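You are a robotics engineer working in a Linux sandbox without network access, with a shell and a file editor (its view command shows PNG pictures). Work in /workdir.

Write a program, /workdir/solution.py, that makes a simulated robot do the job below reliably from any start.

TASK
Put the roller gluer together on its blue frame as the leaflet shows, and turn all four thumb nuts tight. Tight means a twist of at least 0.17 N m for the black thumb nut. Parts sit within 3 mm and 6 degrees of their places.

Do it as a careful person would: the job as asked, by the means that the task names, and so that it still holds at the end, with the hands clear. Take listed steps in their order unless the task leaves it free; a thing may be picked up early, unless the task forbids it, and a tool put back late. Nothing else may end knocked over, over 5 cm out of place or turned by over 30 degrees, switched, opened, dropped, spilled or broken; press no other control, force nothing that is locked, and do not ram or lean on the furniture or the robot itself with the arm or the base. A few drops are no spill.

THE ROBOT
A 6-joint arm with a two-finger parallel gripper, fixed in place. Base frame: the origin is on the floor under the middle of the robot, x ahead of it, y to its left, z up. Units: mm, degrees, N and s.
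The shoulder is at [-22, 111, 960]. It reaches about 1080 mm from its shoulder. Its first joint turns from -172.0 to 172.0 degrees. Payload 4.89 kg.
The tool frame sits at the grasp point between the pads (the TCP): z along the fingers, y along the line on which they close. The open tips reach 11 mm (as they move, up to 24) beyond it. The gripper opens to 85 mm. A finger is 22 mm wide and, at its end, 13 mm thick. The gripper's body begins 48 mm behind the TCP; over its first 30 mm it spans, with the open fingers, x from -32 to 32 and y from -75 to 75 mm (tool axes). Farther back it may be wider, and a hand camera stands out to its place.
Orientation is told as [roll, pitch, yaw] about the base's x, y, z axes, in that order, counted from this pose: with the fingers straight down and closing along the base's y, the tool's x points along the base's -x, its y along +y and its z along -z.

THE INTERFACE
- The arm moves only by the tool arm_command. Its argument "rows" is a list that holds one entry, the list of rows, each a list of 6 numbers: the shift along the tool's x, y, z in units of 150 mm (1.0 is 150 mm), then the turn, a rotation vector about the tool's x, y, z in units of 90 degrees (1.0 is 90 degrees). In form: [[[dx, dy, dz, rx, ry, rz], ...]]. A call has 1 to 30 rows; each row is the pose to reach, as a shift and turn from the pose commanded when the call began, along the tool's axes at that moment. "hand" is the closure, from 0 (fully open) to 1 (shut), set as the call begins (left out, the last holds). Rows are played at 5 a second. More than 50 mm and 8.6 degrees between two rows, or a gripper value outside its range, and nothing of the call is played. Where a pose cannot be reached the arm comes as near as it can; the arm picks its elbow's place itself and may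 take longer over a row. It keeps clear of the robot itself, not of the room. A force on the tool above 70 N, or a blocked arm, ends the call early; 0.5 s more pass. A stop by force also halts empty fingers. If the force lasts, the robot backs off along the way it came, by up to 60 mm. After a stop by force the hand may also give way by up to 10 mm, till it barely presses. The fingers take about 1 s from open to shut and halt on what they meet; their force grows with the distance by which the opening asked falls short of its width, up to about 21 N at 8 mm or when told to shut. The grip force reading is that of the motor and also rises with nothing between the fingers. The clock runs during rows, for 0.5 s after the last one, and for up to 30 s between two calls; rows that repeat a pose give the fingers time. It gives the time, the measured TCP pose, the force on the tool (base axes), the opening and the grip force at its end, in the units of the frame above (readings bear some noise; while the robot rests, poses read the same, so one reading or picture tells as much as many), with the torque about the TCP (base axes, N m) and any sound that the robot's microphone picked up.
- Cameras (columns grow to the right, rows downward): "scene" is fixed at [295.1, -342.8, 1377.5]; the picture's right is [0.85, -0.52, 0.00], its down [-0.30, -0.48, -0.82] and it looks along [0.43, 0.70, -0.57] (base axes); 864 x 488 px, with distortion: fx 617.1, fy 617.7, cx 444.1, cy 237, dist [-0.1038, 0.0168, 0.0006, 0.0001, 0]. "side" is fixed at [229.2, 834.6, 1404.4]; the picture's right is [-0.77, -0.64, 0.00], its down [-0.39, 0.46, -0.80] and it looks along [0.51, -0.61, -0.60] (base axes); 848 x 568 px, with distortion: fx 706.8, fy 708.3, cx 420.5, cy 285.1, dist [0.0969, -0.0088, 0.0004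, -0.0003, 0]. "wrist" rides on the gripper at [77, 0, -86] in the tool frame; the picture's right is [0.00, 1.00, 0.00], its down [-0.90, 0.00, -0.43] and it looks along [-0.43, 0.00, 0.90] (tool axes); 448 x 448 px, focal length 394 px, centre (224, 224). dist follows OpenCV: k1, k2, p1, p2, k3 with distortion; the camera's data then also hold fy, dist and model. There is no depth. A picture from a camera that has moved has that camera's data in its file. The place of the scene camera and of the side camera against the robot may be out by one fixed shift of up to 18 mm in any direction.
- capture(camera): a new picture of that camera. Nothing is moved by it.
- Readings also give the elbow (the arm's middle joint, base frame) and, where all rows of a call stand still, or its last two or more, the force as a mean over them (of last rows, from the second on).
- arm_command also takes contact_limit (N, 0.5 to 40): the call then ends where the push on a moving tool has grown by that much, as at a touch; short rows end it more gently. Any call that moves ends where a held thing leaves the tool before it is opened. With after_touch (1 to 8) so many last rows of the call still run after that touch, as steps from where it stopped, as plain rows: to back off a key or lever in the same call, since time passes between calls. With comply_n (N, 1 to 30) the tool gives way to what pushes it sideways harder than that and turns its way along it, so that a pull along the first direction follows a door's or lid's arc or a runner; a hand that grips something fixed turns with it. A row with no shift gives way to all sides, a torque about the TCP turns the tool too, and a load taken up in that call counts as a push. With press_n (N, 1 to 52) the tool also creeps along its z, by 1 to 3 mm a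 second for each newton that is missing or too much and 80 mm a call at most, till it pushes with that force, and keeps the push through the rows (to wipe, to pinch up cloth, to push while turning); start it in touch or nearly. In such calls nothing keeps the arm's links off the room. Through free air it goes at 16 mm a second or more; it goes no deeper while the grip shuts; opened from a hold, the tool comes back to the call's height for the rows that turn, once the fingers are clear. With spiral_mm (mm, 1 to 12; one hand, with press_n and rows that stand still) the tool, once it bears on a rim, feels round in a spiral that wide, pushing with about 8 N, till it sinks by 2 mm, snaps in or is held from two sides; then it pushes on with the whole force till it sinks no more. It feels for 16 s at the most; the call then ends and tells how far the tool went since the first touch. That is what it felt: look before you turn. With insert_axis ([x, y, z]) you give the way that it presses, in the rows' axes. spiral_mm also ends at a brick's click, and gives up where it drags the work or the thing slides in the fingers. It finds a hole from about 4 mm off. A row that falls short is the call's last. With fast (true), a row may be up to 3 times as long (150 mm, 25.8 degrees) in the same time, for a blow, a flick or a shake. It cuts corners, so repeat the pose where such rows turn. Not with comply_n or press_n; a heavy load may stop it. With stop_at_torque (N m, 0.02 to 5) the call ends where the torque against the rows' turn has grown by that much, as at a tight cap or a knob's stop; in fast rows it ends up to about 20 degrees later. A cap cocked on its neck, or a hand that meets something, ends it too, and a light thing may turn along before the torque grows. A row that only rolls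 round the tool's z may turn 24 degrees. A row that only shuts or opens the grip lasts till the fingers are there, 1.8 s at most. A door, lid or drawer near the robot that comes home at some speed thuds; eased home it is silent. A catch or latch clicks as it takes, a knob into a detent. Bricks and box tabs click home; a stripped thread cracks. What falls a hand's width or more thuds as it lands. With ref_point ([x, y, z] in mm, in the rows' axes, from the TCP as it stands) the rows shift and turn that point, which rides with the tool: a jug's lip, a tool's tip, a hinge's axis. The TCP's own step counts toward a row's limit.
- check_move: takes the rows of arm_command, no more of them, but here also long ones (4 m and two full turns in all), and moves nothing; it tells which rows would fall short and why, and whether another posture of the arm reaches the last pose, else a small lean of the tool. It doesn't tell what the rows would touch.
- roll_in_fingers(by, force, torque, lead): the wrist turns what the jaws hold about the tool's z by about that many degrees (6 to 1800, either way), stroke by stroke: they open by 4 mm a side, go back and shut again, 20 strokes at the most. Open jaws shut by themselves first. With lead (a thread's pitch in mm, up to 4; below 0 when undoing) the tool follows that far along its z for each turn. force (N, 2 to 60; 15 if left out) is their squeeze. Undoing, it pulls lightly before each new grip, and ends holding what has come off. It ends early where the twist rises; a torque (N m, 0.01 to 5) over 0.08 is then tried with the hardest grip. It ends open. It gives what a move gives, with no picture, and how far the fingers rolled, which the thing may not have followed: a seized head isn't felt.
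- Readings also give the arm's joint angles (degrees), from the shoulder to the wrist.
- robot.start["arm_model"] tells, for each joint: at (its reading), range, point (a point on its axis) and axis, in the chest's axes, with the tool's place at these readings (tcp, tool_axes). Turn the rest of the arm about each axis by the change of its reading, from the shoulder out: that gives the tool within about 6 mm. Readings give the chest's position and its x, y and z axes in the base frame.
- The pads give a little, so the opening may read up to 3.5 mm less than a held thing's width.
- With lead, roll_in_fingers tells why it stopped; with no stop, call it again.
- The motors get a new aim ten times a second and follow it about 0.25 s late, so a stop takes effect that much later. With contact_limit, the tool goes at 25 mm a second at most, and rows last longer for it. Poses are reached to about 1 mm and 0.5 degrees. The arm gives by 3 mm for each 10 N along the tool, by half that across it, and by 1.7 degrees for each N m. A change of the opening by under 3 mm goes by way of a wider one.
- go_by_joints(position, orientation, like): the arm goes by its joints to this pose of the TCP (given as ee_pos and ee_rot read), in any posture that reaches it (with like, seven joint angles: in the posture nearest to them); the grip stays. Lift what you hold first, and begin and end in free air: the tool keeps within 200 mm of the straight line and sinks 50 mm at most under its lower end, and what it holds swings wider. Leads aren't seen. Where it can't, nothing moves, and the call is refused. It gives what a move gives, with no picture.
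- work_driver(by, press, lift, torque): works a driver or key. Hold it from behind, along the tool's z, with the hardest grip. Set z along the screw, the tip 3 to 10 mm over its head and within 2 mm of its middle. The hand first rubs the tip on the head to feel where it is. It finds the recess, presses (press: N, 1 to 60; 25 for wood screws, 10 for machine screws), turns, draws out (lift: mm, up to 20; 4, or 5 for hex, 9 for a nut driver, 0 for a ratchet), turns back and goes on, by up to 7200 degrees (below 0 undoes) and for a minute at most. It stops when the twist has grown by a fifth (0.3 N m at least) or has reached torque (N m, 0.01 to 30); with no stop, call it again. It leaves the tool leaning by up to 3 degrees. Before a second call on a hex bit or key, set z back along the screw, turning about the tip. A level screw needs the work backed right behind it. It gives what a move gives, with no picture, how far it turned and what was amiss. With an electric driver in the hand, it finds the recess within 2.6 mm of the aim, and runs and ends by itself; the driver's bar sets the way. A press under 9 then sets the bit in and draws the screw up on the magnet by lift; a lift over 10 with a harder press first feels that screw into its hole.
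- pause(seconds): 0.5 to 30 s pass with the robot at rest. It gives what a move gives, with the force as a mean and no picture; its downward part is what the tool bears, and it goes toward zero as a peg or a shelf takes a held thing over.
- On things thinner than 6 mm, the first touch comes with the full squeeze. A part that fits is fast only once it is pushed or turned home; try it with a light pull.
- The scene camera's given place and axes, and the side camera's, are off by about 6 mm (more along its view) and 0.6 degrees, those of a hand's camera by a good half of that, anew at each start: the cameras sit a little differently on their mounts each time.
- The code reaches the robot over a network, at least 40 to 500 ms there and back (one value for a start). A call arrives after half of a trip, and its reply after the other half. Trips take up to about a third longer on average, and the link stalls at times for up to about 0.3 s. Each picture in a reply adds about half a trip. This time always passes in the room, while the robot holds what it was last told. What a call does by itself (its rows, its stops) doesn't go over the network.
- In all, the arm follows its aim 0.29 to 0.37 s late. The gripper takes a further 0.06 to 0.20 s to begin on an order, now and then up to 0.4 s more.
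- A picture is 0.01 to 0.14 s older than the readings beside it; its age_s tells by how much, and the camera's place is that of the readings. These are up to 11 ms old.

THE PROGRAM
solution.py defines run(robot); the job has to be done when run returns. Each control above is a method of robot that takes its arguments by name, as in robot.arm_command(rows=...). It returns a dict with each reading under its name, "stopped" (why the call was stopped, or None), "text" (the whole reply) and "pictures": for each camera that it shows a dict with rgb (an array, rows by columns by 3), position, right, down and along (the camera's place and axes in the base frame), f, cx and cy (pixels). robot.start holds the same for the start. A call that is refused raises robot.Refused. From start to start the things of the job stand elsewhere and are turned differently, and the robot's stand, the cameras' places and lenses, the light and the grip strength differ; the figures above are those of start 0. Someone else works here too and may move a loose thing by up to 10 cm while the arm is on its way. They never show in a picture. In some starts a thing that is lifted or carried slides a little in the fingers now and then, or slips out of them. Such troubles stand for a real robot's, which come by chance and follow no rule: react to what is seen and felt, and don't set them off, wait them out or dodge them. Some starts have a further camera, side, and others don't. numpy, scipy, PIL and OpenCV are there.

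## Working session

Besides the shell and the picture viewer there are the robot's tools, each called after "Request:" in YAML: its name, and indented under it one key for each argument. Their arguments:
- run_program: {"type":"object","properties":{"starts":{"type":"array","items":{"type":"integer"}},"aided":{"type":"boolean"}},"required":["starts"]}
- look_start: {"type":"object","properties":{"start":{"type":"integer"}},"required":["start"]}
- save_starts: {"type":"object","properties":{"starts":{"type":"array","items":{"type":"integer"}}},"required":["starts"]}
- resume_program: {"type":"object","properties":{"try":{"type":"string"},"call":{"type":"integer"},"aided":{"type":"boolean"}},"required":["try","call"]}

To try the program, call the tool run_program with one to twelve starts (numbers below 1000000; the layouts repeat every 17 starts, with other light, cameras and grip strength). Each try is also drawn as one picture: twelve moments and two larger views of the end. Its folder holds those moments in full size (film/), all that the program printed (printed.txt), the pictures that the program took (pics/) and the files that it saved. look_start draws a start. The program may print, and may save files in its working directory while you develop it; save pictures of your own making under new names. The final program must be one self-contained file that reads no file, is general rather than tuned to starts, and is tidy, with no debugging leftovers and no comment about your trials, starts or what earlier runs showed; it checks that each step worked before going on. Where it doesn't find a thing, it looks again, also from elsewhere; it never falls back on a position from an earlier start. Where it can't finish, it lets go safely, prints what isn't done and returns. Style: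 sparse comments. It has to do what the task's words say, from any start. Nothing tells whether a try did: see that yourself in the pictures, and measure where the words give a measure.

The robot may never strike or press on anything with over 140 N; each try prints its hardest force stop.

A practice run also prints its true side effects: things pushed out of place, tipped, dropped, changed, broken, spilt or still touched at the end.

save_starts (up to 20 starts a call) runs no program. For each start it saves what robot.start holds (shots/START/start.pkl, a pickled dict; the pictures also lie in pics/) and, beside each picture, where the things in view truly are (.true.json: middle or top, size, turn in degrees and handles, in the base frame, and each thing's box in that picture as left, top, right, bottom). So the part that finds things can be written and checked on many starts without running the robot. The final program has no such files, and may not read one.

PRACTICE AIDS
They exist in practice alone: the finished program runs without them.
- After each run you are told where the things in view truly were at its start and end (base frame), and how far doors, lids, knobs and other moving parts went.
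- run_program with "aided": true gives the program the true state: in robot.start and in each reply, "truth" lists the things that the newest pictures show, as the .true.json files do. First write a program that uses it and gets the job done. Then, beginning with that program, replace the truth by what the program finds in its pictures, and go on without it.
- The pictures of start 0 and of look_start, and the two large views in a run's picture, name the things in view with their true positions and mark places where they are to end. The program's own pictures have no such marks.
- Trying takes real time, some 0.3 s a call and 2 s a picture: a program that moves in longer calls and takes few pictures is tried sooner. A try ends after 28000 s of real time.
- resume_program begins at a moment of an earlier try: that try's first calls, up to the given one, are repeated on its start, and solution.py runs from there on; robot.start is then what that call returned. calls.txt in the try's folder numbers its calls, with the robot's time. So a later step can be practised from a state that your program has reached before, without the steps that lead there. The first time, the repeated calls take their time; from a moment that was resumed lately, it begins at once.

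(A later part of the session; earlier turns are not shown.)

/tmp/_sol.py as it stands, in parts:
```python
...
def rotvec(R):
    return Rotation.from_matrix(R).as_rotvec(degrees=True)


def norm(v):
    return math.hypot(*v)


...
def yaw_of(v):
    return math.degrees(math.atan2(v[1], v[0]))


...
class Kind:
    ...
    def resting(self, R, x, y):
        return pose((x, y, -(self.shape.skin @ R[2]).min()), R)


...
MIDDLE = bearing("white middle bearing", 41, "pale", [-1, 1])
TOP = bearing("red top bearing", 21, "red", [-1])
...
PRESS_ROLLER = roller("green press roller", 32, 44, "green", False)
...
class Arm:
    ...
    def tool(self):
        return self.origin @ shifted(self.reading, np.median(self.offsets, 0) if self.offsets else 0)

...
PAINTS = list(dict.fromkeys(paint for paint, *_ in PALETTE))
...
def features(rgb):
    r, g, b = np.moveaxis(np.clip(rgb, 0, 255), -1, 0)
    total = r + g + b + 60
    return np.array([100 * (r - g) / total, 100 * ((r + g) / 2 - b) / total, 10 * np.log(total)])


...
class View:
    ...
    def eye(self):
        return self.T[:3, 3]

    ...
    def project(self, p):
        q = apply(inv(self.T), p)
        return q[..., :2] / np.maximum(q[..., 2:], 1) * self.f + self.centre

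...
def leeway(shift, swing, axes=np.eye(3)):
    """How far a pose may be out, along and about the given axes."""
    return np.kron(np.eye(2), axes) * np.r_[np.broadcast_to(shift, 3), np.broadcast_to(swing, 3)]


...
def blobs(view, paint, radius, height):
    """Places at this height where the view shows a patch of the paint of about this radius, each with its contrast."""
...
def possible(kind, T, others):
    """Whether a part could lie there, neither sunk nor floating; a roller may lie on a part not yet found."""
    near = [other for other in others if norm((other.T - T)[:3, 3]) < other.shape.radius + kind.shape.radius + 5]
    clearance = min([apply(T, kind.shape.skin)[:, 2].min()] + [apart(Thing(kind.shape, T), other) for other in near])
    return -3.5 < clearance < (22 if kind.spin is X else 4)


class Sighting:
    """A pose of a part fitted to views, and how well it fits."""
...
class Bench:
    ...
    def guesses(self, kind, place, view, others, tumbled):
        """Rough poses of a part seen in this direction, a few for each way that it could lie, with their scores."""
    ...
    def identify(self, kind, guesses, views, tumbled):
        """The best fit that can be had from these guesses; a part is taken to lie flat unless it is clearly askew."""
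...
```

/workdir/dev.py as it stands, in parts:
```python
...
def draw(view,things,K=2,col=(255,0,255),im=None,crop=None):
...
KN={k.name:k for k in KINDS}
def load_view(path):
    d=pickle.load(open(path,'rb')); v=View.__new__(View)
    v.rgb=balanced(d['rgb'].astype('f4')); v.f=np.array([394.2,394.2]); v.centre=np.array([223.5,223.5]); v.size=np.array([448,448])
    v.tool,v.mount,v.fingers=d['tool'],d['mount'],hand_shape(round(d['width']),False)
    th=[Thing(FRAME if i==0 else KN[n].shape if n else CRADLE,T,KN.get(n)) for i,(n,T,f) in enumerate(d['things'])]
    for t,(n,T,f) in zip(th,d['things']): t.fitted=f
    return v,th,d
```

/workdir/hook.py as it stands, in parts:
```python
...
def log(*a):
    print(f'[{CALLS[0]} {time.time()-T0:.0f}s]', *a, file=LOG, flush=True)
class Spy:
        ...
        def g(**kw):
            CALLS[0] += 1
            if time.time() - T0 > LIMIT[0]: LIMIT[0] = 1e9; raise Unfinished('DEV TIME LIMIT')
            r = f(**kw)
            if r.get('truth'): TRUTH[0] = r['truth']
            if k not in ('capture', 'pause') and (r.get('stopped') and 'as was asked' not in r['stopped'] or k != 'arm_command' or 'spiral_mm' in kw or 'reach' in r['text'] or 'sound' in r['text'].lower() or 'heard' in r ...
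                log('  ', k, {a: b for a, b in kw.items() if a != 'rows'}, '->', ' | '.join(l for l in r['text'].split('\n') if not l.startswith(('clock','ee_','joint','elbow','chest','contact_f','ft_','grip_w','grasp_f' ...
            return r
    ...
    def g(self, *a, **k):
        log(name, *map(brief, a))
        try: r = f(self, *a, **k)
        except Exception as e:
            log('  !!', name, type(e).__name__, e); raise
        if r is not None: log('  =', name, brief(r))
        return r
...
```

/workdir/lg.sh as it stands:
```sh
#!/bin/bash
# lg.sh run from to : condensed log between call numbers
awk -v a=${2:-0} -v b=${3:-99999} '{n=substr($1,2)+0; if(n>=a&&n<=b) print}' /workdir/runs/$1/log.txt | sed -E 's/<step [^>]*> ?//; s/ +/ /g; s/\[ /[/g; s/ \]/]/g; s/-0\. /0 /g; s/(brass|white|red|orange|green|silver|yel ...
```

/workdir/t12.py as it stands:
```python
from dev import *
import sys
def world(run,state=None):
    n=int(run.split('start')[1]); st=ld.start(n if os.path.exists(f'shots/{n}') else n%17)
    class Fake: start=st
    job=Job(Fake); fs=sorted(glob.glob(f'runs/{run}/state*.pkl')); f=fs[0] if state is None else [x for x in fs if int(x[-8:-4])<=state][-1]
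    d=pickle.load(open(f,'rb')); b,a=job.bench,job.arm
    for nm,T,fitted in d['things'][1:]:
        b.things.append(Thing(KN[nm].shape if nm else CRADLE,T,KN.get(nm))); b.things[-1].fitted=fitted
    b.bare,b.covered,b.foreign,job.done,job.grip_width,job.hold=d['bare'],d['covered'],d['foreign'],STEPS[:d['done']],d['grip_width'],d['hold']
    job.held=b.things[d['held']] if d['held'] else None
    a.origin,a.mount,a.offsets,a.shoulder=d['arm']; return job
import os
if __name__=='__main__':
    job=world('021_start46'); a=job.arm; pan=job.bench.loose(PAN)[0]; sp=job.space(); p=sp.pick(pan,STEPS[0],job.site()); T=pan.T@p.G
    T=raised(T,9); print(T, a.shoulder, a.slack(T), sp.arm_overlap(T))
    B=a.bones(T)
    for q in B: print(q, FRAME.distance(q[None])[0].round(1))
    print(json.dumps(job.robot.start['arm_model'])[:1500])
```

View /workdir/m_a.png

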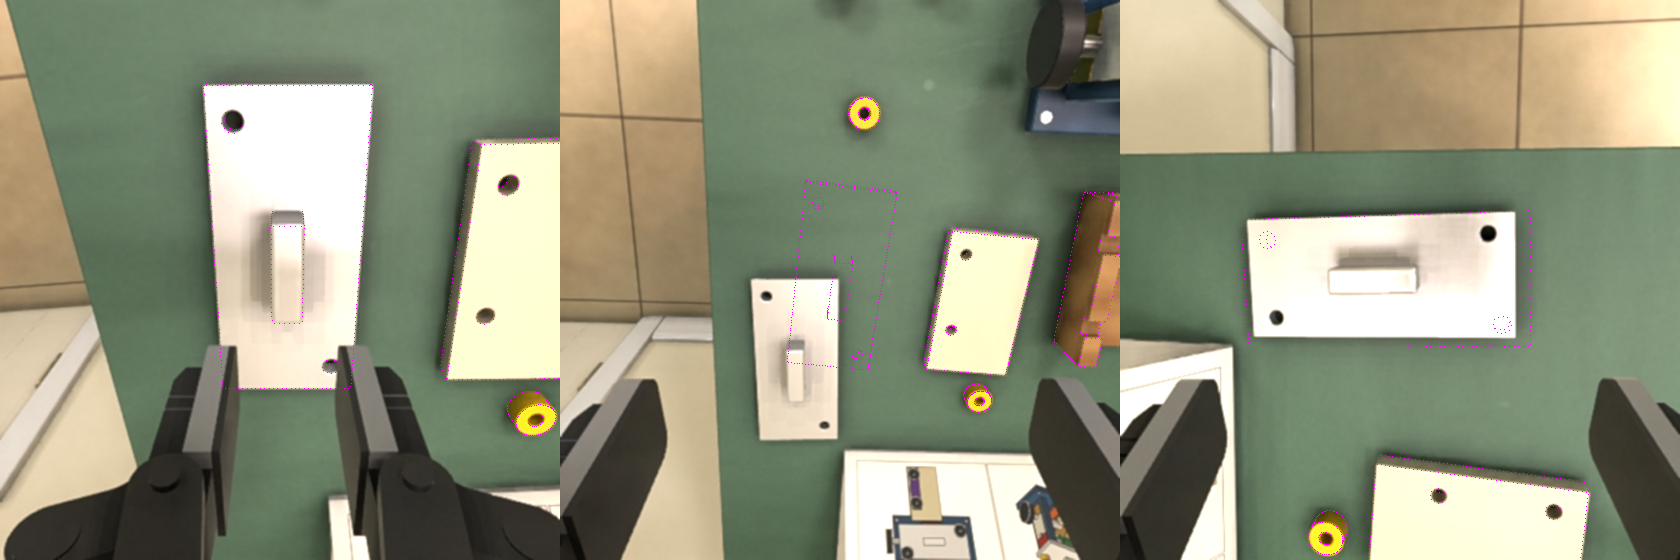

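```bash
cd /workdir && export OMP_NUM_THREADS=1; cat > t42.py <<'EOF'
# all sightings tried in identify, for a part near P in a saved view
from t12 import *
run=sys.argv[1]; job=world(run,9999); B=job.bench; k=KN[sys.argv[2]]; P=np.array(eval(sys.argv[3]),float)
v,th,d=load_view(f'runs/{run}/{sys.argv[4]}.pkl')
gone=min((t for t in th if t.kind is k and not t.fitted),key=lambda t:norm(t.T[:3,3]-P),default=None) if len(sys.argv)>5 else None
th=[t for t in th if t is not gone]; B.things=th
_S=Sighting.__init__
def S(s,kind,T,*a,**kw):
    _S(s,kind,T,*a,**kw); print(f'      {s.colour:.2f} {s.edges:.2f} {s.ground:.2f} m{s.merit:.2f} ev{s.evidence}',s.T[:3,3].round(1),s.T[2,:3].round(2),'yaw',round(yaw_of(s.T[:3,0])),possible(kind,s.T,th))
Sighting.__init__=S
bl=sorted(blobs(v,k.paint,k.radius,k.resting(np.eye(3),0,0)[2,3]),key=lambda b:norm(b[1]-P))
for c,p in bl[:2]:
    if norm(p-P)>60: continue
    print('blob',c,p); g=B.guesses(k,p,v,th,True)
    for s,T in g[:14]: print('  ',round(s,2),T[:3,3].round(),T[2,:3].round(2),round(yaw_of(T[:3,0])))
    s=B.identify(k,g,[v],True); print('  ->',s.T[:3,3],s.T[2,:3])
EOF
python t42.py 031_start301 'silver bridge plate' '(213,205,13)' v046_seek 1
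```

```text
blob 0.1607547 [213.78 189.59  13.  ]
   0.81 [214. 204.  13.] [ 0.  0. -1.] 90
   0.65 [214. 211.  13.] [0. 0. 1.] 90
   0.6 [214. 204.  13.] [ 0.  0. -1.] 105
   0.59 [214. 197.  13.] [ 0.  0. -1.] 75
   0.58 [212. 171.  64.] [-1.  0.  0.] -90
   0.57 [214. 204.  14.] [ 0.    0.62 -0.79] 90
   0.56 [214. 211.  13.] [0. 0. 1.] 105
   0.55 [214. 204.  14.] [ 0.    0.62 -0.79] -90
   0.55 [221. 204.  14.] [ 0.    0.62 -0.79] 105
   0.53 [204. 142.  64.] [-1.  0.  0.] -135
   0.53 [214. 196.  14.] [ 0.    0.62 -0.79] -105
   0.53 [214. 211.  13.] [0. 0. 1.] 75
   0.52 [212. 156.  64.] [-1.  0.  0.] 105
   0.52 [212. 156.  64.] [-1.  0.  0.] 90
      0.84 0.61 0.89 m1.75 ev54 [213.4 202.9  13. ] [-0.  0. -1.] yaw 90 True
      0.93 0.78 0.98 m2.00 ev141 [214.7 201.5   9.5] [-0.07  0.01 -1.  ] yaw 92 False
      0.49 0.93 0.56 m1.69 ev283 [214.2 209.4  13. ] [ 0. -0.  1.] yaw 92 True
      0.83 0.91 0.91 m2.04 ev271 [213.8 208.4  15.5] [-0.01 -0.03  1.  ] yaw 92 True
      0.66 0.69 0.73 m1.65 ev95 [214.6 202.9  13. ] [-0. -0. -1.] yaw 92 True
      0.86 0.76 0.93 m1.92 ev132 [214.4 205.6   5.2] [-0.09 -0.   -1.  ] yaw 92 False
      0.88 0.61 0.97 m1.78 ev54 [213.4 199.4  13. ] [-0.  0. -1.] yaw 90 True
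      0.92 0.78 0.97 m2.00 ev143 [214.8 201.8   8.9] [-0.07  0.01 -1.  ] yaw 92 False
      0.55 0.27 0.78 m1.12 ev-149 [211.9 168.7  64. ] [-1. -0. -0.] yaw -180 True
      0.44 0.44 0.66 m1.19 ev-35 [213.3 179.4  48.8] [-1.    0.05  0.02] yaw -17 False
      0.51 0.32 0.59 m1.13 ev-113 [214.4 202.7  13.9] [ 0.    0.62 -0.79] yaw 90 True
      0.62 0.76 0.80 m1.68 ev131 [215.6 209.   -1.5] [-0.    0.15 -0.99] yaw 92 False
      0.49 0.92 0.56 m1.69 ev281 [214.2 209.4  13. ] [ 0. -0.  1.] yaw 92 True
      0.78 0.78 0.88 m1.87 ev188 [214.5 204.2  24.3] [-0.06 -0.    1.  ] yaw 92 False
      0.50 0.30 0.60 m1.10 ev-129 [213.  203.1  13.9] [-0.    0.62 -0.79] yaw -88 True
      0.67 0.82 0.87 m1.79 ev203 [213.6 209.1  -1.4] [-0.03  0.04 -1.  ] yaw -88 False
      0.55 0.38 0.69 m1.23 ev-77 [219.5 200.8  13.9] [ 0.    0.62 -0.79] yaw 96 True
      0.85 0.64 0.91 m1.79 ev89 [215.9 201.3  14.9] [-0.05  0.3  -0.95] yaw 90 True
      0.52 0.32 0.63 m1.14 ev-104 [203.8 140.4  64. ] [-1. -0.  0.] yaw -169 True
      0.64 0.32 0.91 m1.26 ev-142 [203.7 134.   88.1] [-0.95  0.23  0.22] yaw -93 False
      0.54 0.28 0.66 m1.12 ev-141 [208.9 201.4  13.9] [ 0.    0.62 -0.79] yaw -100 True
      0.47 0.80 0.51 m1.52 ev153 [214.1 208.   -2.3] [ 0.01 -0.   -1.  ] yaw -88 False
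      0.49 0.92 0.57 m1.70 ev275 [214.2 209.4  13. ] [ 0. -0.  1.] yaw 92 True
      0.65 0.92 0.83 m1.87 ev279 [213.8 208.3  15.5] [-0.01 -0.03  1.  ] yaw 92 True
      0.49 0.37 0.75 m1.15 ev-70 [211.9 158.4  64. ] [-1.  0.  0.] yaw 170 True
      0.70 0.34 0.93 m1.34 ev-101 [206.4 163.9  62.5] [-0.91  0.14 -0.38] yaw -71 True
      0.53 0.22 0.80 m1.05 ev-118 [213.4 159.5  64. ] [-1.  0.  0.] yaw 112 True
      0.58 0.40 0.80 m1.27 ev-50 [213.8 171.   46.2] [-1.   -0.03 -0.06] yaw -61 False
      0.51 0.53 0.63 m1.34 ev16 [214.7 209.8  14.6] [-0.01  0.02 -1.  ] yaw 92 True
      0.51 0.53 0.63 m1.34 ev16 [214.7 209.8  14.6] [ 0.01 -0.02 -1.  ] yaw -88 True
  -> [213.82 208.4   15.46] [-0.01 -0.03  1.  ]
```

```bash
cd /workdir && ./lg.sh 031_start304 70 125 190 | grep -v "second_view\|close_in\|view [0-9]" | head -70
```

```text
[71 576s] arm_command {} -> stopped in row 11: the held thing left the tool; the commanded pose is now the measuone
[71 576s] play False to [52.07 11.15 147.08] err [-1.99 0.44 12.34] 0.43 f [-0.6 -0.8 -0.]
[71 576s] !! insert Upset 
[71 576s] recover
[72 578s] lose <lower bearing [50.2 0.2 134.2]>
[73 580s] seek 
[79 652s] found True <lower bearing [76.7 -72.1 9.6]> up[-1. 0. 0.]
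[79 652s] confirm <lower bearing [76.7 -72.1 9.6]> .
[81 661s] follow [23, 24] lower bearing True (0.75 0.83 0.86 sh1.0) d [0.09 0.07 -0.] [0. 0. -0.]
[81 662s] follow [24] lower bearing True (0.57 0.85 0.77 sh1.0) (0.58 0.86 0.78 sh1.0) d [-0.05 -0.26 0.] [0 0 0.2]
[81 666s] take <lower bearing [76.7 -72.3 9.6]> <plan c72 w34/47 G[-15. 0. 22.] t35 ASIDE> .
[83 673s] follow [25] lower bearing False (0.01 0.88 0.03 sh1.0) (0.15 0.27 0.39 sh1.0) d [0. 0. 0.] [0. 0. 0.]
[83 673s] lose <lower bearing [76.7 -72.3 9.6]>
[83 673s] seek 
[89 738s] found True <lower bearing [76.6 -72.3 9.6]> up[-1. 0 0.]
[89 738s] confirm <lower bearing [76.6 -72.3 9.6]> .
[91 747s] follow [27, 28] lower bearing True (0.77 0.80 0.88 sh1.0) d [0.13 0.07 -0.] [0. 0 0.1]
[91 748s] follow [28] lower bearing True (0.58 0.86 0.76 sh1.0) (0.61 0.84 0.79 sh1.0) d [-0.01 -0.24 -0.] [0. 0. 0.]
[91 754s] take <lower bearing [76.7 -72.5 9.6]> <plan c72 w34/47 G[-15. 0. 22.] t35 ASIDE> .
[93 761s] follow [29] lower bearing False (0.05 0.93 0.03 sh1.0) (0.15 0.65 0.37 sh1.0) d [0. 0. 0.] [0. 0. 0.]
[93 761s] lose <lower bearing [76.7 -72.5 9.6]>
[93 761s] seek 
[99 818s] found True <lower bearing [76.7 -72.1 9.6]> up[-1. 0. -0.]
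[99 818s] confirm <lower bearing [76.7 -72.1 9.6]> .
[101 827s] follow [31, 32] lower bearing True (0.77 0.84 0.84 sh1.0) d [0.14 0.24 -0.] [0 0. -0.2]
[101 827s] follow [32] lower bearing True (0.61 0.87 0.73 sh1.0) (0.63 0.88 0.78 sh1.0) d [-0.02 -0.39 0.] [0. 0 0.1]
[101 834s] take <lower bearing [76.8 -72.3 9.6]> <plan c72 w34/47 G[-15. 0. 22.] t35 ASIDE> .
[103 846s] follow [33] lower bearing False (0.02 0.94 0.05 sh1.0) (0.11 0.60 0.38 sh1.0) d [0. 0. 0.] [0. 0. 0.]
[103 846s] lose <lower bearing [76.8 -72.3 9.6]>
[103 846s] seek 
[109 910s] found True <lower bearing [76.8 -72.1 9.6]> up[-1. 0. -0.]
[109 910s] confirm <lower bearing [76.8 -72.1 9.6]> .
[111 918s] follow [35, 36] lower bearing True (0.77 0.81 0.87 sh1.0) d [0.07 0.04 -0.] [0 0. -0.3]
[111 918s] follow [36] lower bearing True (0.59 0.84 0.76 sh1.0) (0.60 0.84 0.77 sh1.0) d [-0.03 -0.04 0.] [0 0. -0.1]
[111 926s] take <lower bearing [76.8 -72.1 9.6]> <plan c72 w34/47 G[-15. 0. 22.] t35 ASIDE> .
[113 934s] follow [37] lower bearing False (0.05 0.93 0.06 sh1.0) (0.11 0.53 0.40 sh1.0) d [0. 0. 0.] [0. 0. 0.]
[113 934s] lose <lower bearing [76.8 -72.1 9.6]>
[113 934s] seek 
[116 969s] found True <lower bearing [72.7 -77.9 17.]> up[0 1. -0.]
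[116 969s] confirm <lower bearing [72.7 -77.9 17.]> .
[118 993s] follow [38, 39] lower bearing False (0.43 0.57 0.53 sh1.0) (0.45 0.52 0.56 sh1.0) d [0. 0. 0.] [0. 0. 0.]
[121 1010s] found True <lower bearing [76.8 -72.4 9.6]> up[-1. 0 0.]
[121 1010s] confirm <lower bearing [76.8 -72.4 9.6]> .
[123 1018s] follow [40, 41] lower bearing True (0.76 0.84 0.86 sh1.0) d [-0.09 -0.1 -0.] [0. 0 -0.3]
[123 1019s] follow [41] lower bearing True (0.57 0.90 0.74 sh1.0) (0.58 0.89 0.76 sh1.0) d [-0.03 -0.02 0.] [0. 0 -0.2]
[123 1021s] take <lower bearing [76.7 -72.5 9.6]> <plan c72 w34/47 G[-15. 0. 22.] t35 ASIDE> .
[125 1029s] follow [42] lower bearing False (0.07 0.93 0.06 sh1.0) (0.15 0.34 0.43 sh1.0) d [0. 0. 0.] [0. 0. 0.]
[125 1029s] lose <lower bearing [76.7 -72.5 9.6]>
[125 1029s] seek 
```

```bash
cd /workdir && export OMP_NUM_THREADS=1; cat > t43.py <<'EOF'
# picture and paint likeness round a followed part
from t12 import *
from PIL import Image
rows=[]
for f in sys.argv[1:]:
    v,th,d=load_view(f); t=th[d['index']]
    a=draw(v,[t],K=1); L=v.likeness
    b=(np.dstack([L[PAINTS.index(t.kind.paint)],L[0],L[PAINTS.index('blue')]])*255).astype('u1')
    rows.append(np.vstack([a,b]))
    u=np.rint(v.project(t.T[:3,3])).astype(int); print(features(v.rgb[u[1]-3:u[1]+4,u[0]-3:u[0]+4].mean((0,1))), v.rgb[u[1],u[0]], d['rgb'][u[1],u[0]])
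Image.fromarray(np.hstack(rows)).save('m_a.png')
EOF
python t43.py runs/031_start304/v024_follow.pkl runs/031_start304/v025_follow.pkl runs/031_start304/v042_follow.pkl; ./lg.sh 031_start304 125 150 170 | grep -v "second_view\|view [0-9]" | head -24
```

```text
[ 9.32 29.08 63.57] [280.  202.5  58.5] [280.  202.5  58.5]
[ 0.    0.   67.15] [284.25 267.25 255.88] [284.2 267.2 255.9]
[ 0.    0.25 67.13] [283.   264.75 253.75] [283.  264.8 253.8]
[125 1029s] follow [42] lower bearing False (0.07 0.93 0.06 sh1.0) (0.15 0.34 0.43 sh1.0) d [0. 0. 0.] [0. 0. 0.]
[125 1029s] lose <lower bearing [76.7 -72.5 9.6]>
[125 1029s] seek 
[131 1068s] found True <lower bearing [76.7 -72.2 9.6]> up[-1. 0. -0.]
[131 1068s] confirm <lower bearing [76.7 -72.2 9.6]> .
[133 1077s] follow [44, 45] lower bearing True (0.76 0.82 0.87 sh1.0) d [0 -0.06 -0.] [0 0. -0.1]
[133 1078s] follow [45] lower bearing True (0.55 0.90 0.75 sh1.0) (0.56 0.89 0.75 sh1.0) d [-0.06 0.51 0.] [0. 0 -0.]
[133 1080s] take <lower bearing [76.7 -71.8 9.6]> <plan c72 w34/47 G[-13. 0. 23.] t30 ASIDE> .
[135 1089s] follow [46] lower bearing True (0.19 0.94 0.23 sh1.0) (0.18 0.51 0.32 sh1.0) d [0.17 -0.27 0.] [0. 0. 0.1]
[135 1089s] close_in .
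[136 1091s] play True to [93.09 -87.91 22.72] err [-0.31 0.37 -0.3] 0.42 f [0 -0.1 0.1]
[136 1091s] = close_in True
[137 1093s] = take <plan c72 w34/47 G[-13. 0. 23.] t30 ASIDE>
[137 1093s] lay_down
[141 1113s] play False to [98.32 -127.16 24.82] err [0.92 -0.09 8.16] 0.37 f [-0.3 1. 0.]
[142 1118s] take <lower bearing [92.9 -116. 10.5]> <plan c10 w19/32 G[0. 0. 24.] t0> .
[145 1123s] follow [47] lower bearing True (0.83 0.99 0.77 sh1.0) d [-0.77 -0.6 0.] [0. 0 0.2]
[145 1123s] close_in .
[146 1126s] play True to [92.13 -116.56 34.46] err [-0.48 -0.4 -0.48] 0.38 f [0.6 0.6 0.3]
[146 1126s] = close_in True
[147 1127s] = take <plan c10 w19/32 G[0. 0. 24.] t0>
[150 1139s] held 48 True (0.80 0.96 0.82 sh1.0) (0.79 0.97 0.77 sh1.0) (0.81 0.91 0.84 sh1.0) d [-0.23 0.34 0.] [0. 0 0.] w 19.2 frame [0.02 -0.27 0.02] 418 507
[150 1139s] lower . 25.390878963523164
```

View /workdir/m_a.png

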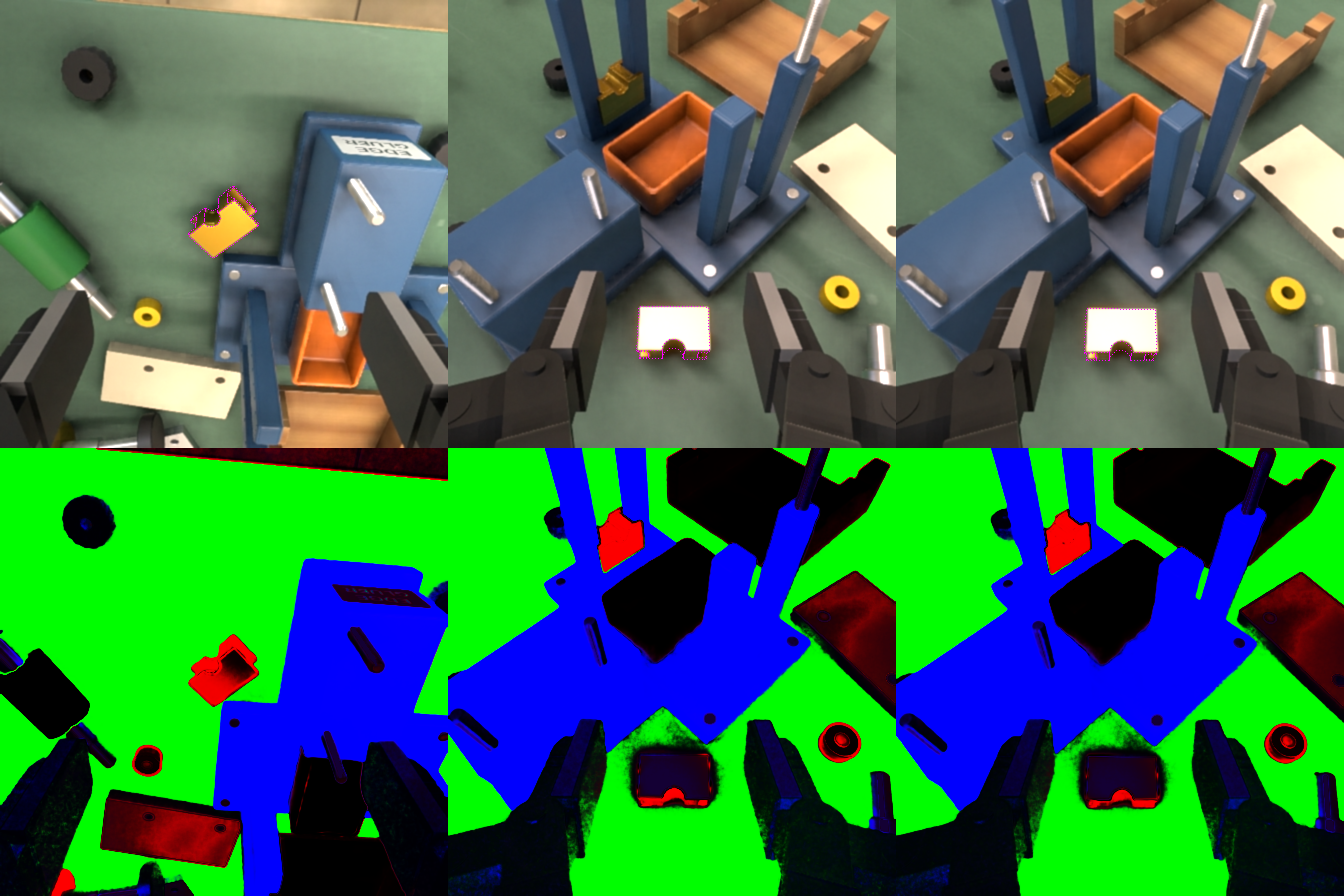

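```bash
cd /workdir && python - <<'EOF'
import glob,re
rows=[]
for f in sorted(glob.glob('runs/0[23]*/log.txt')):
    for l in open(f):
        if ('follow' in l or 'held' in l) and ' False ' in l:
            m=re.findall(r'\((-?[\d.]+) ([\d.]+) ([\d.]+) sh([\d.]+)\)',l)
            if m: rows.append((max(float(x[1]) for x in m),f[5:-8],l.strip()[:130]))
rows.sort(reverse=True); print(len(rows))
for r in rows[:16]: print(r[1],r[2])
EOF
./lg.sh 031_start305 160 260 170 | grep -v "close_in\|view [0-9]" | head -60
```

```text
104
030_start205 [77 379s]    follow [26] brass lower bearing False (0.07 0.99 0.36 sh1.0) (0.15 0.53 0.43 sh1.0) d [0. 0. 0.] [0. 0. 0.]
030_start205 [70 354s]    follow [23] brass lower bearing False (0.09 0.99 0.23 sh1.0) (0.16 0.42 0.48 sh1.0) d [0. 0. 0.] [0. 0. 0.]
030_start205 [63 326s]    follow [20] brass lower bearing False (0.04 0.98 0.29 sh1.0) (0.11 0.23 0.55 sh1.0) d [0. 0. 0.] [0. 0. 0.]
030_start205 [91 424s]    follow [32] brass lower bearing False (0.06 0.97 0.34 sh1.0) (0.16 0.25 0.55 sh1.0) d [0. 0. 0.] [0. 0. 0.]
030_start205 [84 402s]    follow [29] brass lower bearing False (0.06 0.97 0.24 sh1.0) (0.15 0.36 0.50 sh1.0) d [0. 0. 0.] [0. 0. 0.]
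031_start304 [103 846s]    follow [33] brass lower bearing False (0.02 0.94 0.05 sh1.0) (0.11 0.60 0.38 sh1.0) d [0. 0. 0.] [0. 0. 0.]
031_start304 [93 761s]    follow [29] brass lower bearing False (0.05 0.93 0.03 sh1.0) (0.15 0.65 0.37 sh1.0) d [0. 0. 0.] [0. 0. 0.]
031_start304 [125 1029s]    follow [42] brass lower bearing False (0.07 0.93 0.06 sh1.0) (0.15 0.34 0.43 sh1.0) d [0. 0. 0.] [0. 0. 0.]
031_start304 [113 934s]    follow [37] brass lower bearing False (0.05 0.93 0.06 sh1.0) (0.11 0.53 0.40 sh1.0) d [0. 0. 0.] [0. 0. 0.]
031_start304 [83 673s]    follow [25] brass lower bearing False (0.01 0.88 0.03 sh1.0) (0.15 0.27 0.39 sh1.0) d [0. 0. 0.] [0. 0. 0.]
021_start34 [62 266s]    follow [19] brass lower bearing False (0.30 0.88 0.37 sh1.0) (0.30 0.88 0.37 sh1.0) d [0. 0. 0.] [0. 0. 0.]
021_start34 [67 281s]    follow [21] brass lower bearing False (0.37 0.86 0.44 sh1.0) (0.37 0.86 0.44 sh1.0) d [0. 0. 0.] [0. 0. 0.]
022_start39 [344 1345s]    held 94 False (0.35 0.30 0.97 sh1.0) (0.43 0.70 0.94 sh1.0) d [0. 0. 0.] [0. 0. 0.] w 22.8 frame [-0.04 -0.09  0.01
030_start200 [220 1474s]    follow [68, 69] white middle bearing False (0.34 0.65 0.50 sh1.0) (0.36 0.65 0.52 sh1.0) d [0. 0. 0.] [0. 0. 0.]
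030_start200 [163 954s]    follow [45, 46] white middle bearing False (0.38 0.64 0.57 sh1.0) (0.35 0.64 0.51 sh1.0) d [0. 0. 0.] [0. 0. 0.]
030_start207 [44 261s]    follow [13] brass lower bearing False (0.21 0.62 0.48 sh1.0) (0.23 0.48 0.60 sh1.0) d [0. 0. 0.] [0. 0. 0.]
[160 936s] = take <plan c9 w18/31 G[2. 3. 22.] t0 ASIDE>
[160 936s] lay_down
[163 951s] play False to [166.34 11.99 19.33] err [-0.01 0.48 8.12] 0.19 f [0. 0.7 0.1]
[164 953s] take <top bearing [-270.7 -58.9 10.5]> <plan c5 w19/32 G[0. 0. 24.] t0> .
[167 959s] follow [44] top bearing True (0.86 0.99 0.50 sh1.0) d [0.12 0.44 0.] [0 0 -0.1]
[168 962s] play True to [-270.55 -58.46 34.46] err [0.62 0.6 -0.44] 0.45 f [-0.5 -0.7 -0.1]
[169 964s] = take <plan c5 w19/32 G[0. 0. 24.] t0>
[172 974s] held 45 True (0.80 0.88 0.91 sh1.0) (0.80 0.85 0.88 sh1.0) (0.87 0.86 0.88 sh1.0) d [0.02 0.49 -0.] [0. 0 -0.] w 19.2 frame [-0.14 -0.21 0.01] 333 419
[172 974s] lower . 0
[173 980s] play False to [52.93 0.45 117.63] err [-0.29 0.05 11.34] 0.52 f [0.4 0.1 1.]
[174 984s] play False to [53.74 0.5 117.63] err [-0.8 -0.4 11.23] 0.51 f [-2. 1.8 0.7]
[175 988s] play False to [51.54 0.5 117.63] err [1.1 0.2 11.14] 0.77 f [-1.7 0.7 1.1]
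[176 992s] play False to [52.64 1.6 117.63] err [0.1 -0.9 11.14] 0.25 f [-3. -2. 0.8]
[177 995s] play False to [52.64 -0.6 117.63] err [0.1 0.7 11.13] 0.61 f [-1. 0.8 1.5]
[178 999s] play False to [54.64 0.5 117.63] err [-1.8 0.3 11.04] 0.54 f [-2.5 -1. 1.6]
[179 1004s] play False to [50.64 0.5 117.63] err [1.9 0.1 11.14] 0.42 f [-0.6 -1.3 1.]
[180 1009s] play False to [52.64 2.5 117.63] err [0.1 -1.5 11.04] 0.62 f [0.5 -3.9 1.8]
[181 1013s] play False to [52.64 -1.5 117.63] err [0.1 1.5 11.13] 0.61 f [-0.4 0 0.8]
[181 1013s] = lower False
[181 1013s] at [0.5 0.01 8.63] shift [-0.09 -0.2 0.]
[184 1021s] held 46 True (0.80 0.89 0.92 sh1.0) (0.80 0.89 0.88 sh1.0) (0.87 0.86 0.88 sh1.0) d [-0.01 -0.03 0.] [0. 0 -0.] w 19.2 frame [-0.12 -0.27 -0.] 329 415
[184 1021s] lower . 0
[185 1025s] play False to [52.87 0.39 117.63] err [-0.73 0.9 20.45] 0.10 f [-0.6 -1.1 0.6]
[186 1032s] arm_command {'press_n': 5, 'spiral_mm': 2.5, 'insert_axis': [0.0016316188365750731, 0.006756166416468105, 0.9999758457259476]} ->  the tool went since the fir
[187 1037s] play False to [52.44 1.01 117.63] err [-0.7 0. 10.95] 0.00 f [0.4 0.4 0.9]
[188 1040s] play False to [52.84 1.01 117.63] err [-0.1 -0.1 10.94] 0.00 f [-0.4 0.3 1.4]
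[189 1044s] play False to [50.64 1.01 117.63] err [1. -0.1 10.85] 0.00 f [0.6 0.1 1.8]
[190 1048s] play False to [51.74 2.11 117.63] err [-0.2 -1.1 10.85] 0.24 f [1.9 -2.8 1.8]
[191 1052s] play False to [51.74 -0.09 117.63] err [0 1. 10.85] 0.14 f [1.5 -2. 1.9]
[192 1055s] play False to [53.74 1.01 117.63] err [-1.1 -0.3 10.94] 0.33 f [-1.2 -2.5 2.4]
[193 1059s] play False to [49.74 1.01 117.63] err [1.9 0 11.05] 0.51 f [0.6 -3.2 2.1]
[194 1065s] play False to [51.74 3.01 117.63] err [-0.2 -1.7 11.05] 0.77 f [2. -6.8 1.8]
[195 1070s] play False to [51.74 -0.99 117.63] err [0 1.7 11.04] 0.62 f [1.7 -3.3 0.9]
[195 1070s] = lower False
[195 1070s] at [-0.48 0.52 8.54] shift [-0.13 -0.24 -0.]
[198 1078s] held 47 True (0.80 0.87 0.93 sh1.0) (0.80 0.87 0.88 sh1.0) (0.86 0.86 0.89 sh1.0) d [0.01 0.01 0.] [0. 0 -0.] w 19.2 frame [-0.09 -0.26 -0.01] 335 417
[198 1078s] lower . 0
[199 1081s] play False to [52.9 0.38 117.63] err [-1.47 0.42 10.95] 0.28 f [0.4 -0.5 0.9]
[200 1085s] play False to [52.54 0.8 117.63] err [0.1 0.2 11.35] 0.00 f [-0.6 -0.7 0.6]
[201 1087s] play False to [50.34 0.8 117.63] err [1.5 0 11.05] 0.10 f [0.8 -0.3 0.5]
[202 1090s] play False to [51.44 1.9 117.63] err [0.3 -0.9 10.95] 0.25 f [1.8 -2.3 0.5]
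[203 1149s] play False to [51.44 -0.3 117.63] err [0.3 1. 11.05] 0.30 f [0.2 0 1.2]
[204 1154s] play False to [53.44 0.8 117.63] err [-0.8 -0.1 11.05] 0.24 f [-0.3 0.5 1.3]
[205 1158s] play False to [49.44 0.8 117.63] err [2.3 0.1 11.05] 0.25 f [3.7 0.1 1.3]
[206 1163s] play False to [51.44 2.8 117.63] err [0. -1.8 11.05] 0.62 f [6. -1.2 1.1]
[207 1168s] play False to [51.44 -1.2 117.63] err [0.3 1.9 11.05] 0.32 f [4.4 -0.4 1.5]
[207 1168s] = lower False
[207 1168s] at [-0.47 0.49 8.55] shift [-0.1 -0.26 -0.]
[210 1177s] held 48 True (0.81 0.88 0.91 sh1.0) (0.84 0.88 0.88 sh1.0) (0.88 0.90 0.89 sh1.0) d [-0.03 0 0.] [0. 0 -0.] w 19.2 frame [-0.18 -0.34 -0.02] 342 413
[210 1177s] lay_down
[213 1194s] play False to [124.3 -63.39 26.13] err [-0.04 -0.22 7.92] 0.22 f [-0.2 0.5 0.7]
[214 1196s] take <top bearing [124. -64.1 10.5]> <plan c4 w19/32 G[0. 0. 24.] t0> .
[217 1201s] follow [49] top bearing True (0.89 1.00 0.54 sh1.0) d [0.2 -0.64 0.] [0 0 0.2]
[218 1204s] play True to [124.15 -64.77 34.46] err [-0.99 -0.24 0.38] 0.35 f [-0.4 -0.5 -0.4]
[219 1205s] = take <plan c4 w19/32 G[0. 0. 24.] t0>
[222 1214s] held 50 True (0.79 0.90 0.86 sh1.0) (0.79 0.91 0.82 sh1.0) (0.85 0.94 0.88 sh1.0) d [-0.4 0.43 0.] [0. 0 -0.] w 19.3 frame [-0.08 -0.11 -0.01] 348 420
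[222 1214s] lower . 0
[223 1219s] play False to [53.12 -0.73 118.33] err [0.03 0.22 11.33] 0.35 f [0.3 1.2 0.4]
[224 1223s] play False to [54.25 -0.51 118.33] err [-1.1 -0.8 11.43] 0.14 f [-2.9 2.1 0.1]
[225 1228s] play False to [52.05 -0.51 118.33] err [0.8 -0.3 11.43] 0.10 f [-0.7 0.1 1.4]
```

```bash
cd /workdir && ./lg.sh 031_start305 226 330 150 | grep -v "close_in\|view [0-9]\|play False" | head -34;  ./lg.sh 031_start305 226 330 150 | grep -B3 "= lower True" | head -5; ./lg.sh 031_start305 105 158 150 | grep  "ACCEPT\| at \|lower"; echo; ./lg.sh 031_start308 110 200 150 | grep -v "close_in\|view [0-9]\|second_v" | grep "ACCEPT\| at \|lower\|play False" | head -50
```

```text
[231 1253s] = lower False
[231 1253s] at [0.74 0.1 8.64] shift [-0.1 -0.09 -0.]
[234 1262s] held 51 True (0.78 0.89 0.89 sh1.0) (0.77 0.89 0.89 sh1.0) (0.80 0.89 0.91 sh1.0) d [-0.22 -0.05 0.] [0. 0. -0.] w 19.3 frame [-0.08 -0.34
[234 1262s] lower . 0
[243 1303s] = lower False
[243 1303s] at [-0.18 0.34 8.75] shift [-0.09 -0.28 -0.]
[246 1313s] held 52 True (0.79 0.90 0.86 sh1.0) (0.81 0.88 0.86 sh1.0) (0.84 0.90 0.91 sh1.0) d [0.07 0 0.] [0. 0. -0.] w 19.3 frame [0.03 -0.18 -0.] 
[246 1313s] lower . 0
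[248 1335s] arm_command {'press_n': 5, 'spiral_mm': 2.5, 'insert_axis': [0.005123031341878061, 0.0015259126411305728, 0.9999857129681808]} ->  the too
[257 1375s] = lower False
[257 1375s] at [0.66 -0.29 8.45] shift [0 -0.15 -0.]
[260 1383s] held 53 True (0.76 0.90 0.86 sh1.0) (0.75 0.90 0.86 sh1.0) (0.84 0.90 0.89 sh1.0) d [-0.11 0.04 0.] [0 0 -0.] w 19.3 frame [-0.22 -0.1 -0.
[260 1383s] lay_down
[264 1401s] take <top bearing [124.8 -63.5 10.5]> <plan c4 w19/32 G[0. 0. 24.] t0> .
[267 1406s] follow [54] top bearing True (0.84 0.98 0.49 sh1.0) d [-0.01 -0.63 0.] [0. 0 0.5]
[268 1409s] play True to [124.74 -64.15 34.46] err [0.52 0.75 -1.01] 0.31 f [-0.9 0.1 0.9]
[269 1410s] = take <plan c4 w19/32 G[0. 0. 24.] t0>
[272 1419s] held 55 True (0.82 0.90 0.89 sh1.0) (0.84 0.91 0.90 sh1.0) (0.85 0.90 0.90 sh1.0) d [0.08 0.58 0.] [0 0 0.] w 19.0 frame [0.04 -0.36 -0.] 
[272 1419s] lower . 0
[281 1462s] = lower False
[281 1462s] at [-0.08 0.17 8.61] shift [0.01 -0.3 -0.]
[284 1471s] held 56 True (0.82 0.92 0.86 sh1.0) (0.80 0.90 0.84 sh1.0) (0.83 0.90 0.86 sh1.0) d [0.1 -0.05 -0.] [0 0 0.] w 19.0 frame [-0.11 -0.3 -0.0
[284 1471s] lower . 0
[293 1514s] = lower False
[293 1514s] at [-0.42 -0.06 8.49] shift [-0.1 -0.31 -0.]
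[296 1522s] held 57 True (0.77 0.87 0.88 sh1.0) (0.78 0.88 0.87 sh1.0) (0.80 0.88 0.83 sh1.0) d [0.17 -0.07 0.] [0 0. 0.] w 19.0 frame [0.08 -0.39 0.]
[296 1522s] lower . 0
[298 1542s] arm_command {'press_n': 5, 'spiral_mm': 2.5, 'insert_axis': [-0.0001157360259533798, 0.0015060089625404858, 0.9999988592704373]} ->  the t
[301 1558s] at [-0.57 -0.68 -0.2] shift [0.04 -0.35 -0.]
[305 1564s] follow [58] top bearing True (0.81 0.98 0.77 sh0.9) d [-0.43 -0.57 -0.73] [-0.5 -1.9 0.6]
[305 1564s] ACCEPT 9 top bearing [-0.43 -0.75 -0.36]
[305 1566s] set_aside <rubber buffer [-7.1 54. 5.]>
[305 1566s] take <rubber buffer [-7.1 54. 5.]> <plan c11 w18/31 G[0 8. 22.] t0 ASIDE>
[307 1572s] follow [59] rubber buffer True (0.19 0.93 0.57 sh0.8) (0.19 0.94 0.57 sh0.8) d [0.08 -0.1 0.] [0 0. 1.9]
[109 768s] lower . 0
[110 775s] at [-0.3 -0.02 -0.28] shift [-0.17 -0.14 0.]
[114 781s] ACCEPT 5 middle bearing [-0.44 -0.29 -0.08]
[122 806s] lower . 0
[125 823s] at [0.27 -0.23 0.02] shift [0.18 -0.09 -0.]
[129 831s] ACCEPT 6 middle bearing [0.65 0.01 0.]
[138 855s] lower . 0
[140 862s] at [2.04 0.13 0.61] shift [0.3 -0.24 -0.]
[144 869s] ACCEPT 7 press roller [1.73 0.23 -0.34]
[151 902s] lower . 0
[152 908s] at [-0.64 0.36 -0.1] shift [0.01 -0.16 -0.]
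[156 925s] ACCEPT 8 top bearing [-0.39 -0.2 -0.26]

[110 661s] play False to [52.1 0.01 98.33] err [-0.5 0. 2.57] 0.00 f [0.6 1.5 0.5]
[110 661s] at [-0.76 -0.29 0.06] shift [-0.1 -0.23 0.]
[114 667s] ACCEPT 6 middle bearing [0.02 -0.33 0.02]
[121 681s] play False to [-0.18 -0.03 129.42] err [47.16 69.61 8.25] 37.18 f [0.2 -1.3 1.1]
[144 743s] lower . 0
[145 746s] play False to [1.55 0.38 95.79] err [1.05 -0.76 4.48] 0.48 f [0.2 0.2 -1.4]
[145 746s] at [1.11 -0.79 1.97] shift [-0.23 -0.21 -0.]
[149 753s] ACCEPT 7 press roller [0.99 -0.71 0.28]
[156 779s] lower . 0
[157 784s] at [-0.44 0.75 -0.28] shift [-0.02 -0.22 0.]
[161 791s] ACCEPT 8 top bearing [-0.51 0.37 0.1]
[168 813s] lower . 0
[169 817s] play False to [53.48 0.48 118.08] err [-0.58 0.01 7.49] 0.16 f [-0.6 0 0.7]
[170 821s] play False to [54. 0.5 118.08] err [-1. 0.5 7.19] 0.14 f [-3. 1.3 1.9]
[171 824s] play False to [51.8 0.5 118.08] err [1. 0.2 7.09] 0.59 f [-1.2 0.6 3.3]
[172 829s] play False to [52.9 1.6 118.08] err [0 -0.6 7.19] 0.36 f [-0.5 -0.5 3.1]
[173 833s] play False to [52.9 -0.6 118.08] err [-0.1 0.9 6.99] 0.20 f [-0.9 0.7 3.]
[174 836s] play False to [54.9 0.5 118.08] err [-1.6 -0.4 7.59] 0.73 f [-1.8 2.2 0.6]
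[175 839s] play False to [50.9 0.5 118.08] err [1.8 -0.2 6.99] 0.64 f [-1.4 0.9 2.2]
[176 842s] play False to [52.9 2.5 118.08] err [-0.2 -1. 7.19] 0.25 f [-0.7 -1.4 2.5]
[177 846s] play False to [52.9 -1.5 118.08] err [-0.6 1.9 6.99] 0.37 f [0 -0.3 2.7]
[177 846s] = lower False
[177 846s] at [-0.43 0.04 4.49] shift [-0.07 -0.15 0.]
[180 854s] lower . 0
[181 857s] play False to [53.33 0.52 118.08] err [0.06 0.35 22.58] 0.53 f [-0.8 -0.6 0.5]
[183 908s] play False to [52.3 1.28 118.08] err [-1. 0.1 6.98] 0.14 f [-0.1 -1. 2.2]
[184 924s] play False to [52.4 1.38 118.08] err [-0.4 0. 6.98] 0.10 f [-0.5 -0.5 1.8]
[185 928s] play False to [50.2 1.38 118.08] err [0.9 0 6.98] 0.10 f [0.1 0.8 1.8]
[186 932s] play False to [51.3 2.48 118.08] err [0. -1.1 6.98] 0.45 f [-1.4 -0.3 2.8]
[187 937s] play False to [51.3 0.28 118.08] err [0.1 1.1 7.08] 0.22 f [-0.5 -0.9 3.3]
[188 940s] play False to [53.3 1.38 118.08] err [-1.3 0. 7.08] 0.10 f [-1.2 -0.9 2.5]
[189 943s] play False to [49.3 1.38 118.08] err [1.8 0 7.08] 0.10 f [0.4 -1. 2.1]
[190 946s] play False to [51.3 3.38 118.08] err [-0.2 -1.6 7.09] 0.71 f [0.3 -4.6 2.3]
[191 949s] play False to [51.3 -0.62 118.08] err [0. 1.4 6.08] 0.81 f [0.1 0.5 -0.4]
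[191 949s] = lower False
[191 949s] at [-0.69 0.81 3.56] shift [-0.25 -0.13 0.]
[194 955s] lower . 0
[195 959s] play False to [53.57 0.86 118.09] err [-0.48 -0.26 2.28] 0.35 f [0.2 0.6 0.8]
[195 959s] at [0.15 -0.18 -0.23] shift [0.02 -0.2 0.]
[199 965s] ACCEPT 9 top bearing [-0.17 -0.47 -0.21]
```

```bash
cd /workdir && export OMP_NUM_THREADS=1; cat > t44.py <<'EOF'
from t12 import *
from PIL import Image
ims=[]
for f in sys.argv[1:]:
    v,th,d=load_view(f)
    if d.get('held'): th[d['held']].T=v.tool@d['hold']
    for t in th[1:]:
        if t.kind in (PRESS_ROLLER,TOP,MIDDLE) and norm(t.T[:2,3])<70:
            s=Sighting(t.kind,t.T,[v],leeway((2,2,2),2),[o for o in th if o is not t])
            print(f[-14:],t.kind.name,s.T[:3,3].round(1),rotvec(s.T[:3,:3]@t.T[:3,:3].T).round(1),f'{s.colour:.2f} {s.edges:.2f} sh{s.share:.2f}')
    ims.append(draw(v,[],K=3,crop=((30,0,95),110)))
Image.fromarray(np.hstack(ims)).save('m_a.png')
EOF
ls runs/031_start305/v0{39,40,41,42,45,58}*; python t44.py runs/031_start305/v045_held.pkl runs/031_start305/v058_follow.pkl
```

```text
runs/031_start305/v039_follow.pkl
runs/031_start305/v040_follow.pkl
runs/031_start305/v041_held.pkl
runs/031_start305/v042_follow.pkl
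runs/031_start305/v045_held.pkl
runs/031_start305/v058_follow.pkl
/v045_held.pkl green press roller [ 1.3  0.2 88.2] [-0.  -0.1  1.3] 0.73 0.79 sh0.85
/v045_held.pkl red top bearing [-52.    0.   96.5] [0. 0. 0.] 0.00 0.00 sh0.00
/v045_held.pkl red top bearing [ 50.9   0.1 121.3] [ 0.8 -0.2  0.3] 0.82 0.88 sh0.98
/v045_held.pkl white middle bearing [51.8 -0.5 65.3] [ 0.1 -0.3  0.8] 0.25 0.96 sh0.24
/v045_held.pkl white middle bearing [-52.7  -0.2  65.1] [0.5 0.9 0.8] 0.48 0.94 sh0.25
058_follow.pkl green press roller [-0.2  1.1 83.6] [-0.   0.2  0.1] 0.73 0.94 sh0.81
058_follow.pkl red top bearing [-52.    0.2  95.8] [0.4 0.7 0.2] 0.84 0.99 sh0.65
058_follow.pkl red top bearing [51.6 -0.6 95.8] [-0.5 -1.9  0.6] 0.81 0.98 sh0.88
058_follow.pkl white middle bearing [52.4 -0.5 66.1] [0.  0.4 0.2] 0.15 0.93 sh0.13
058_follow.pkl white middle bearing [-52.5  -0.   65.1] [1. 1. 0.] 0.36 0.97 sh0.25
```

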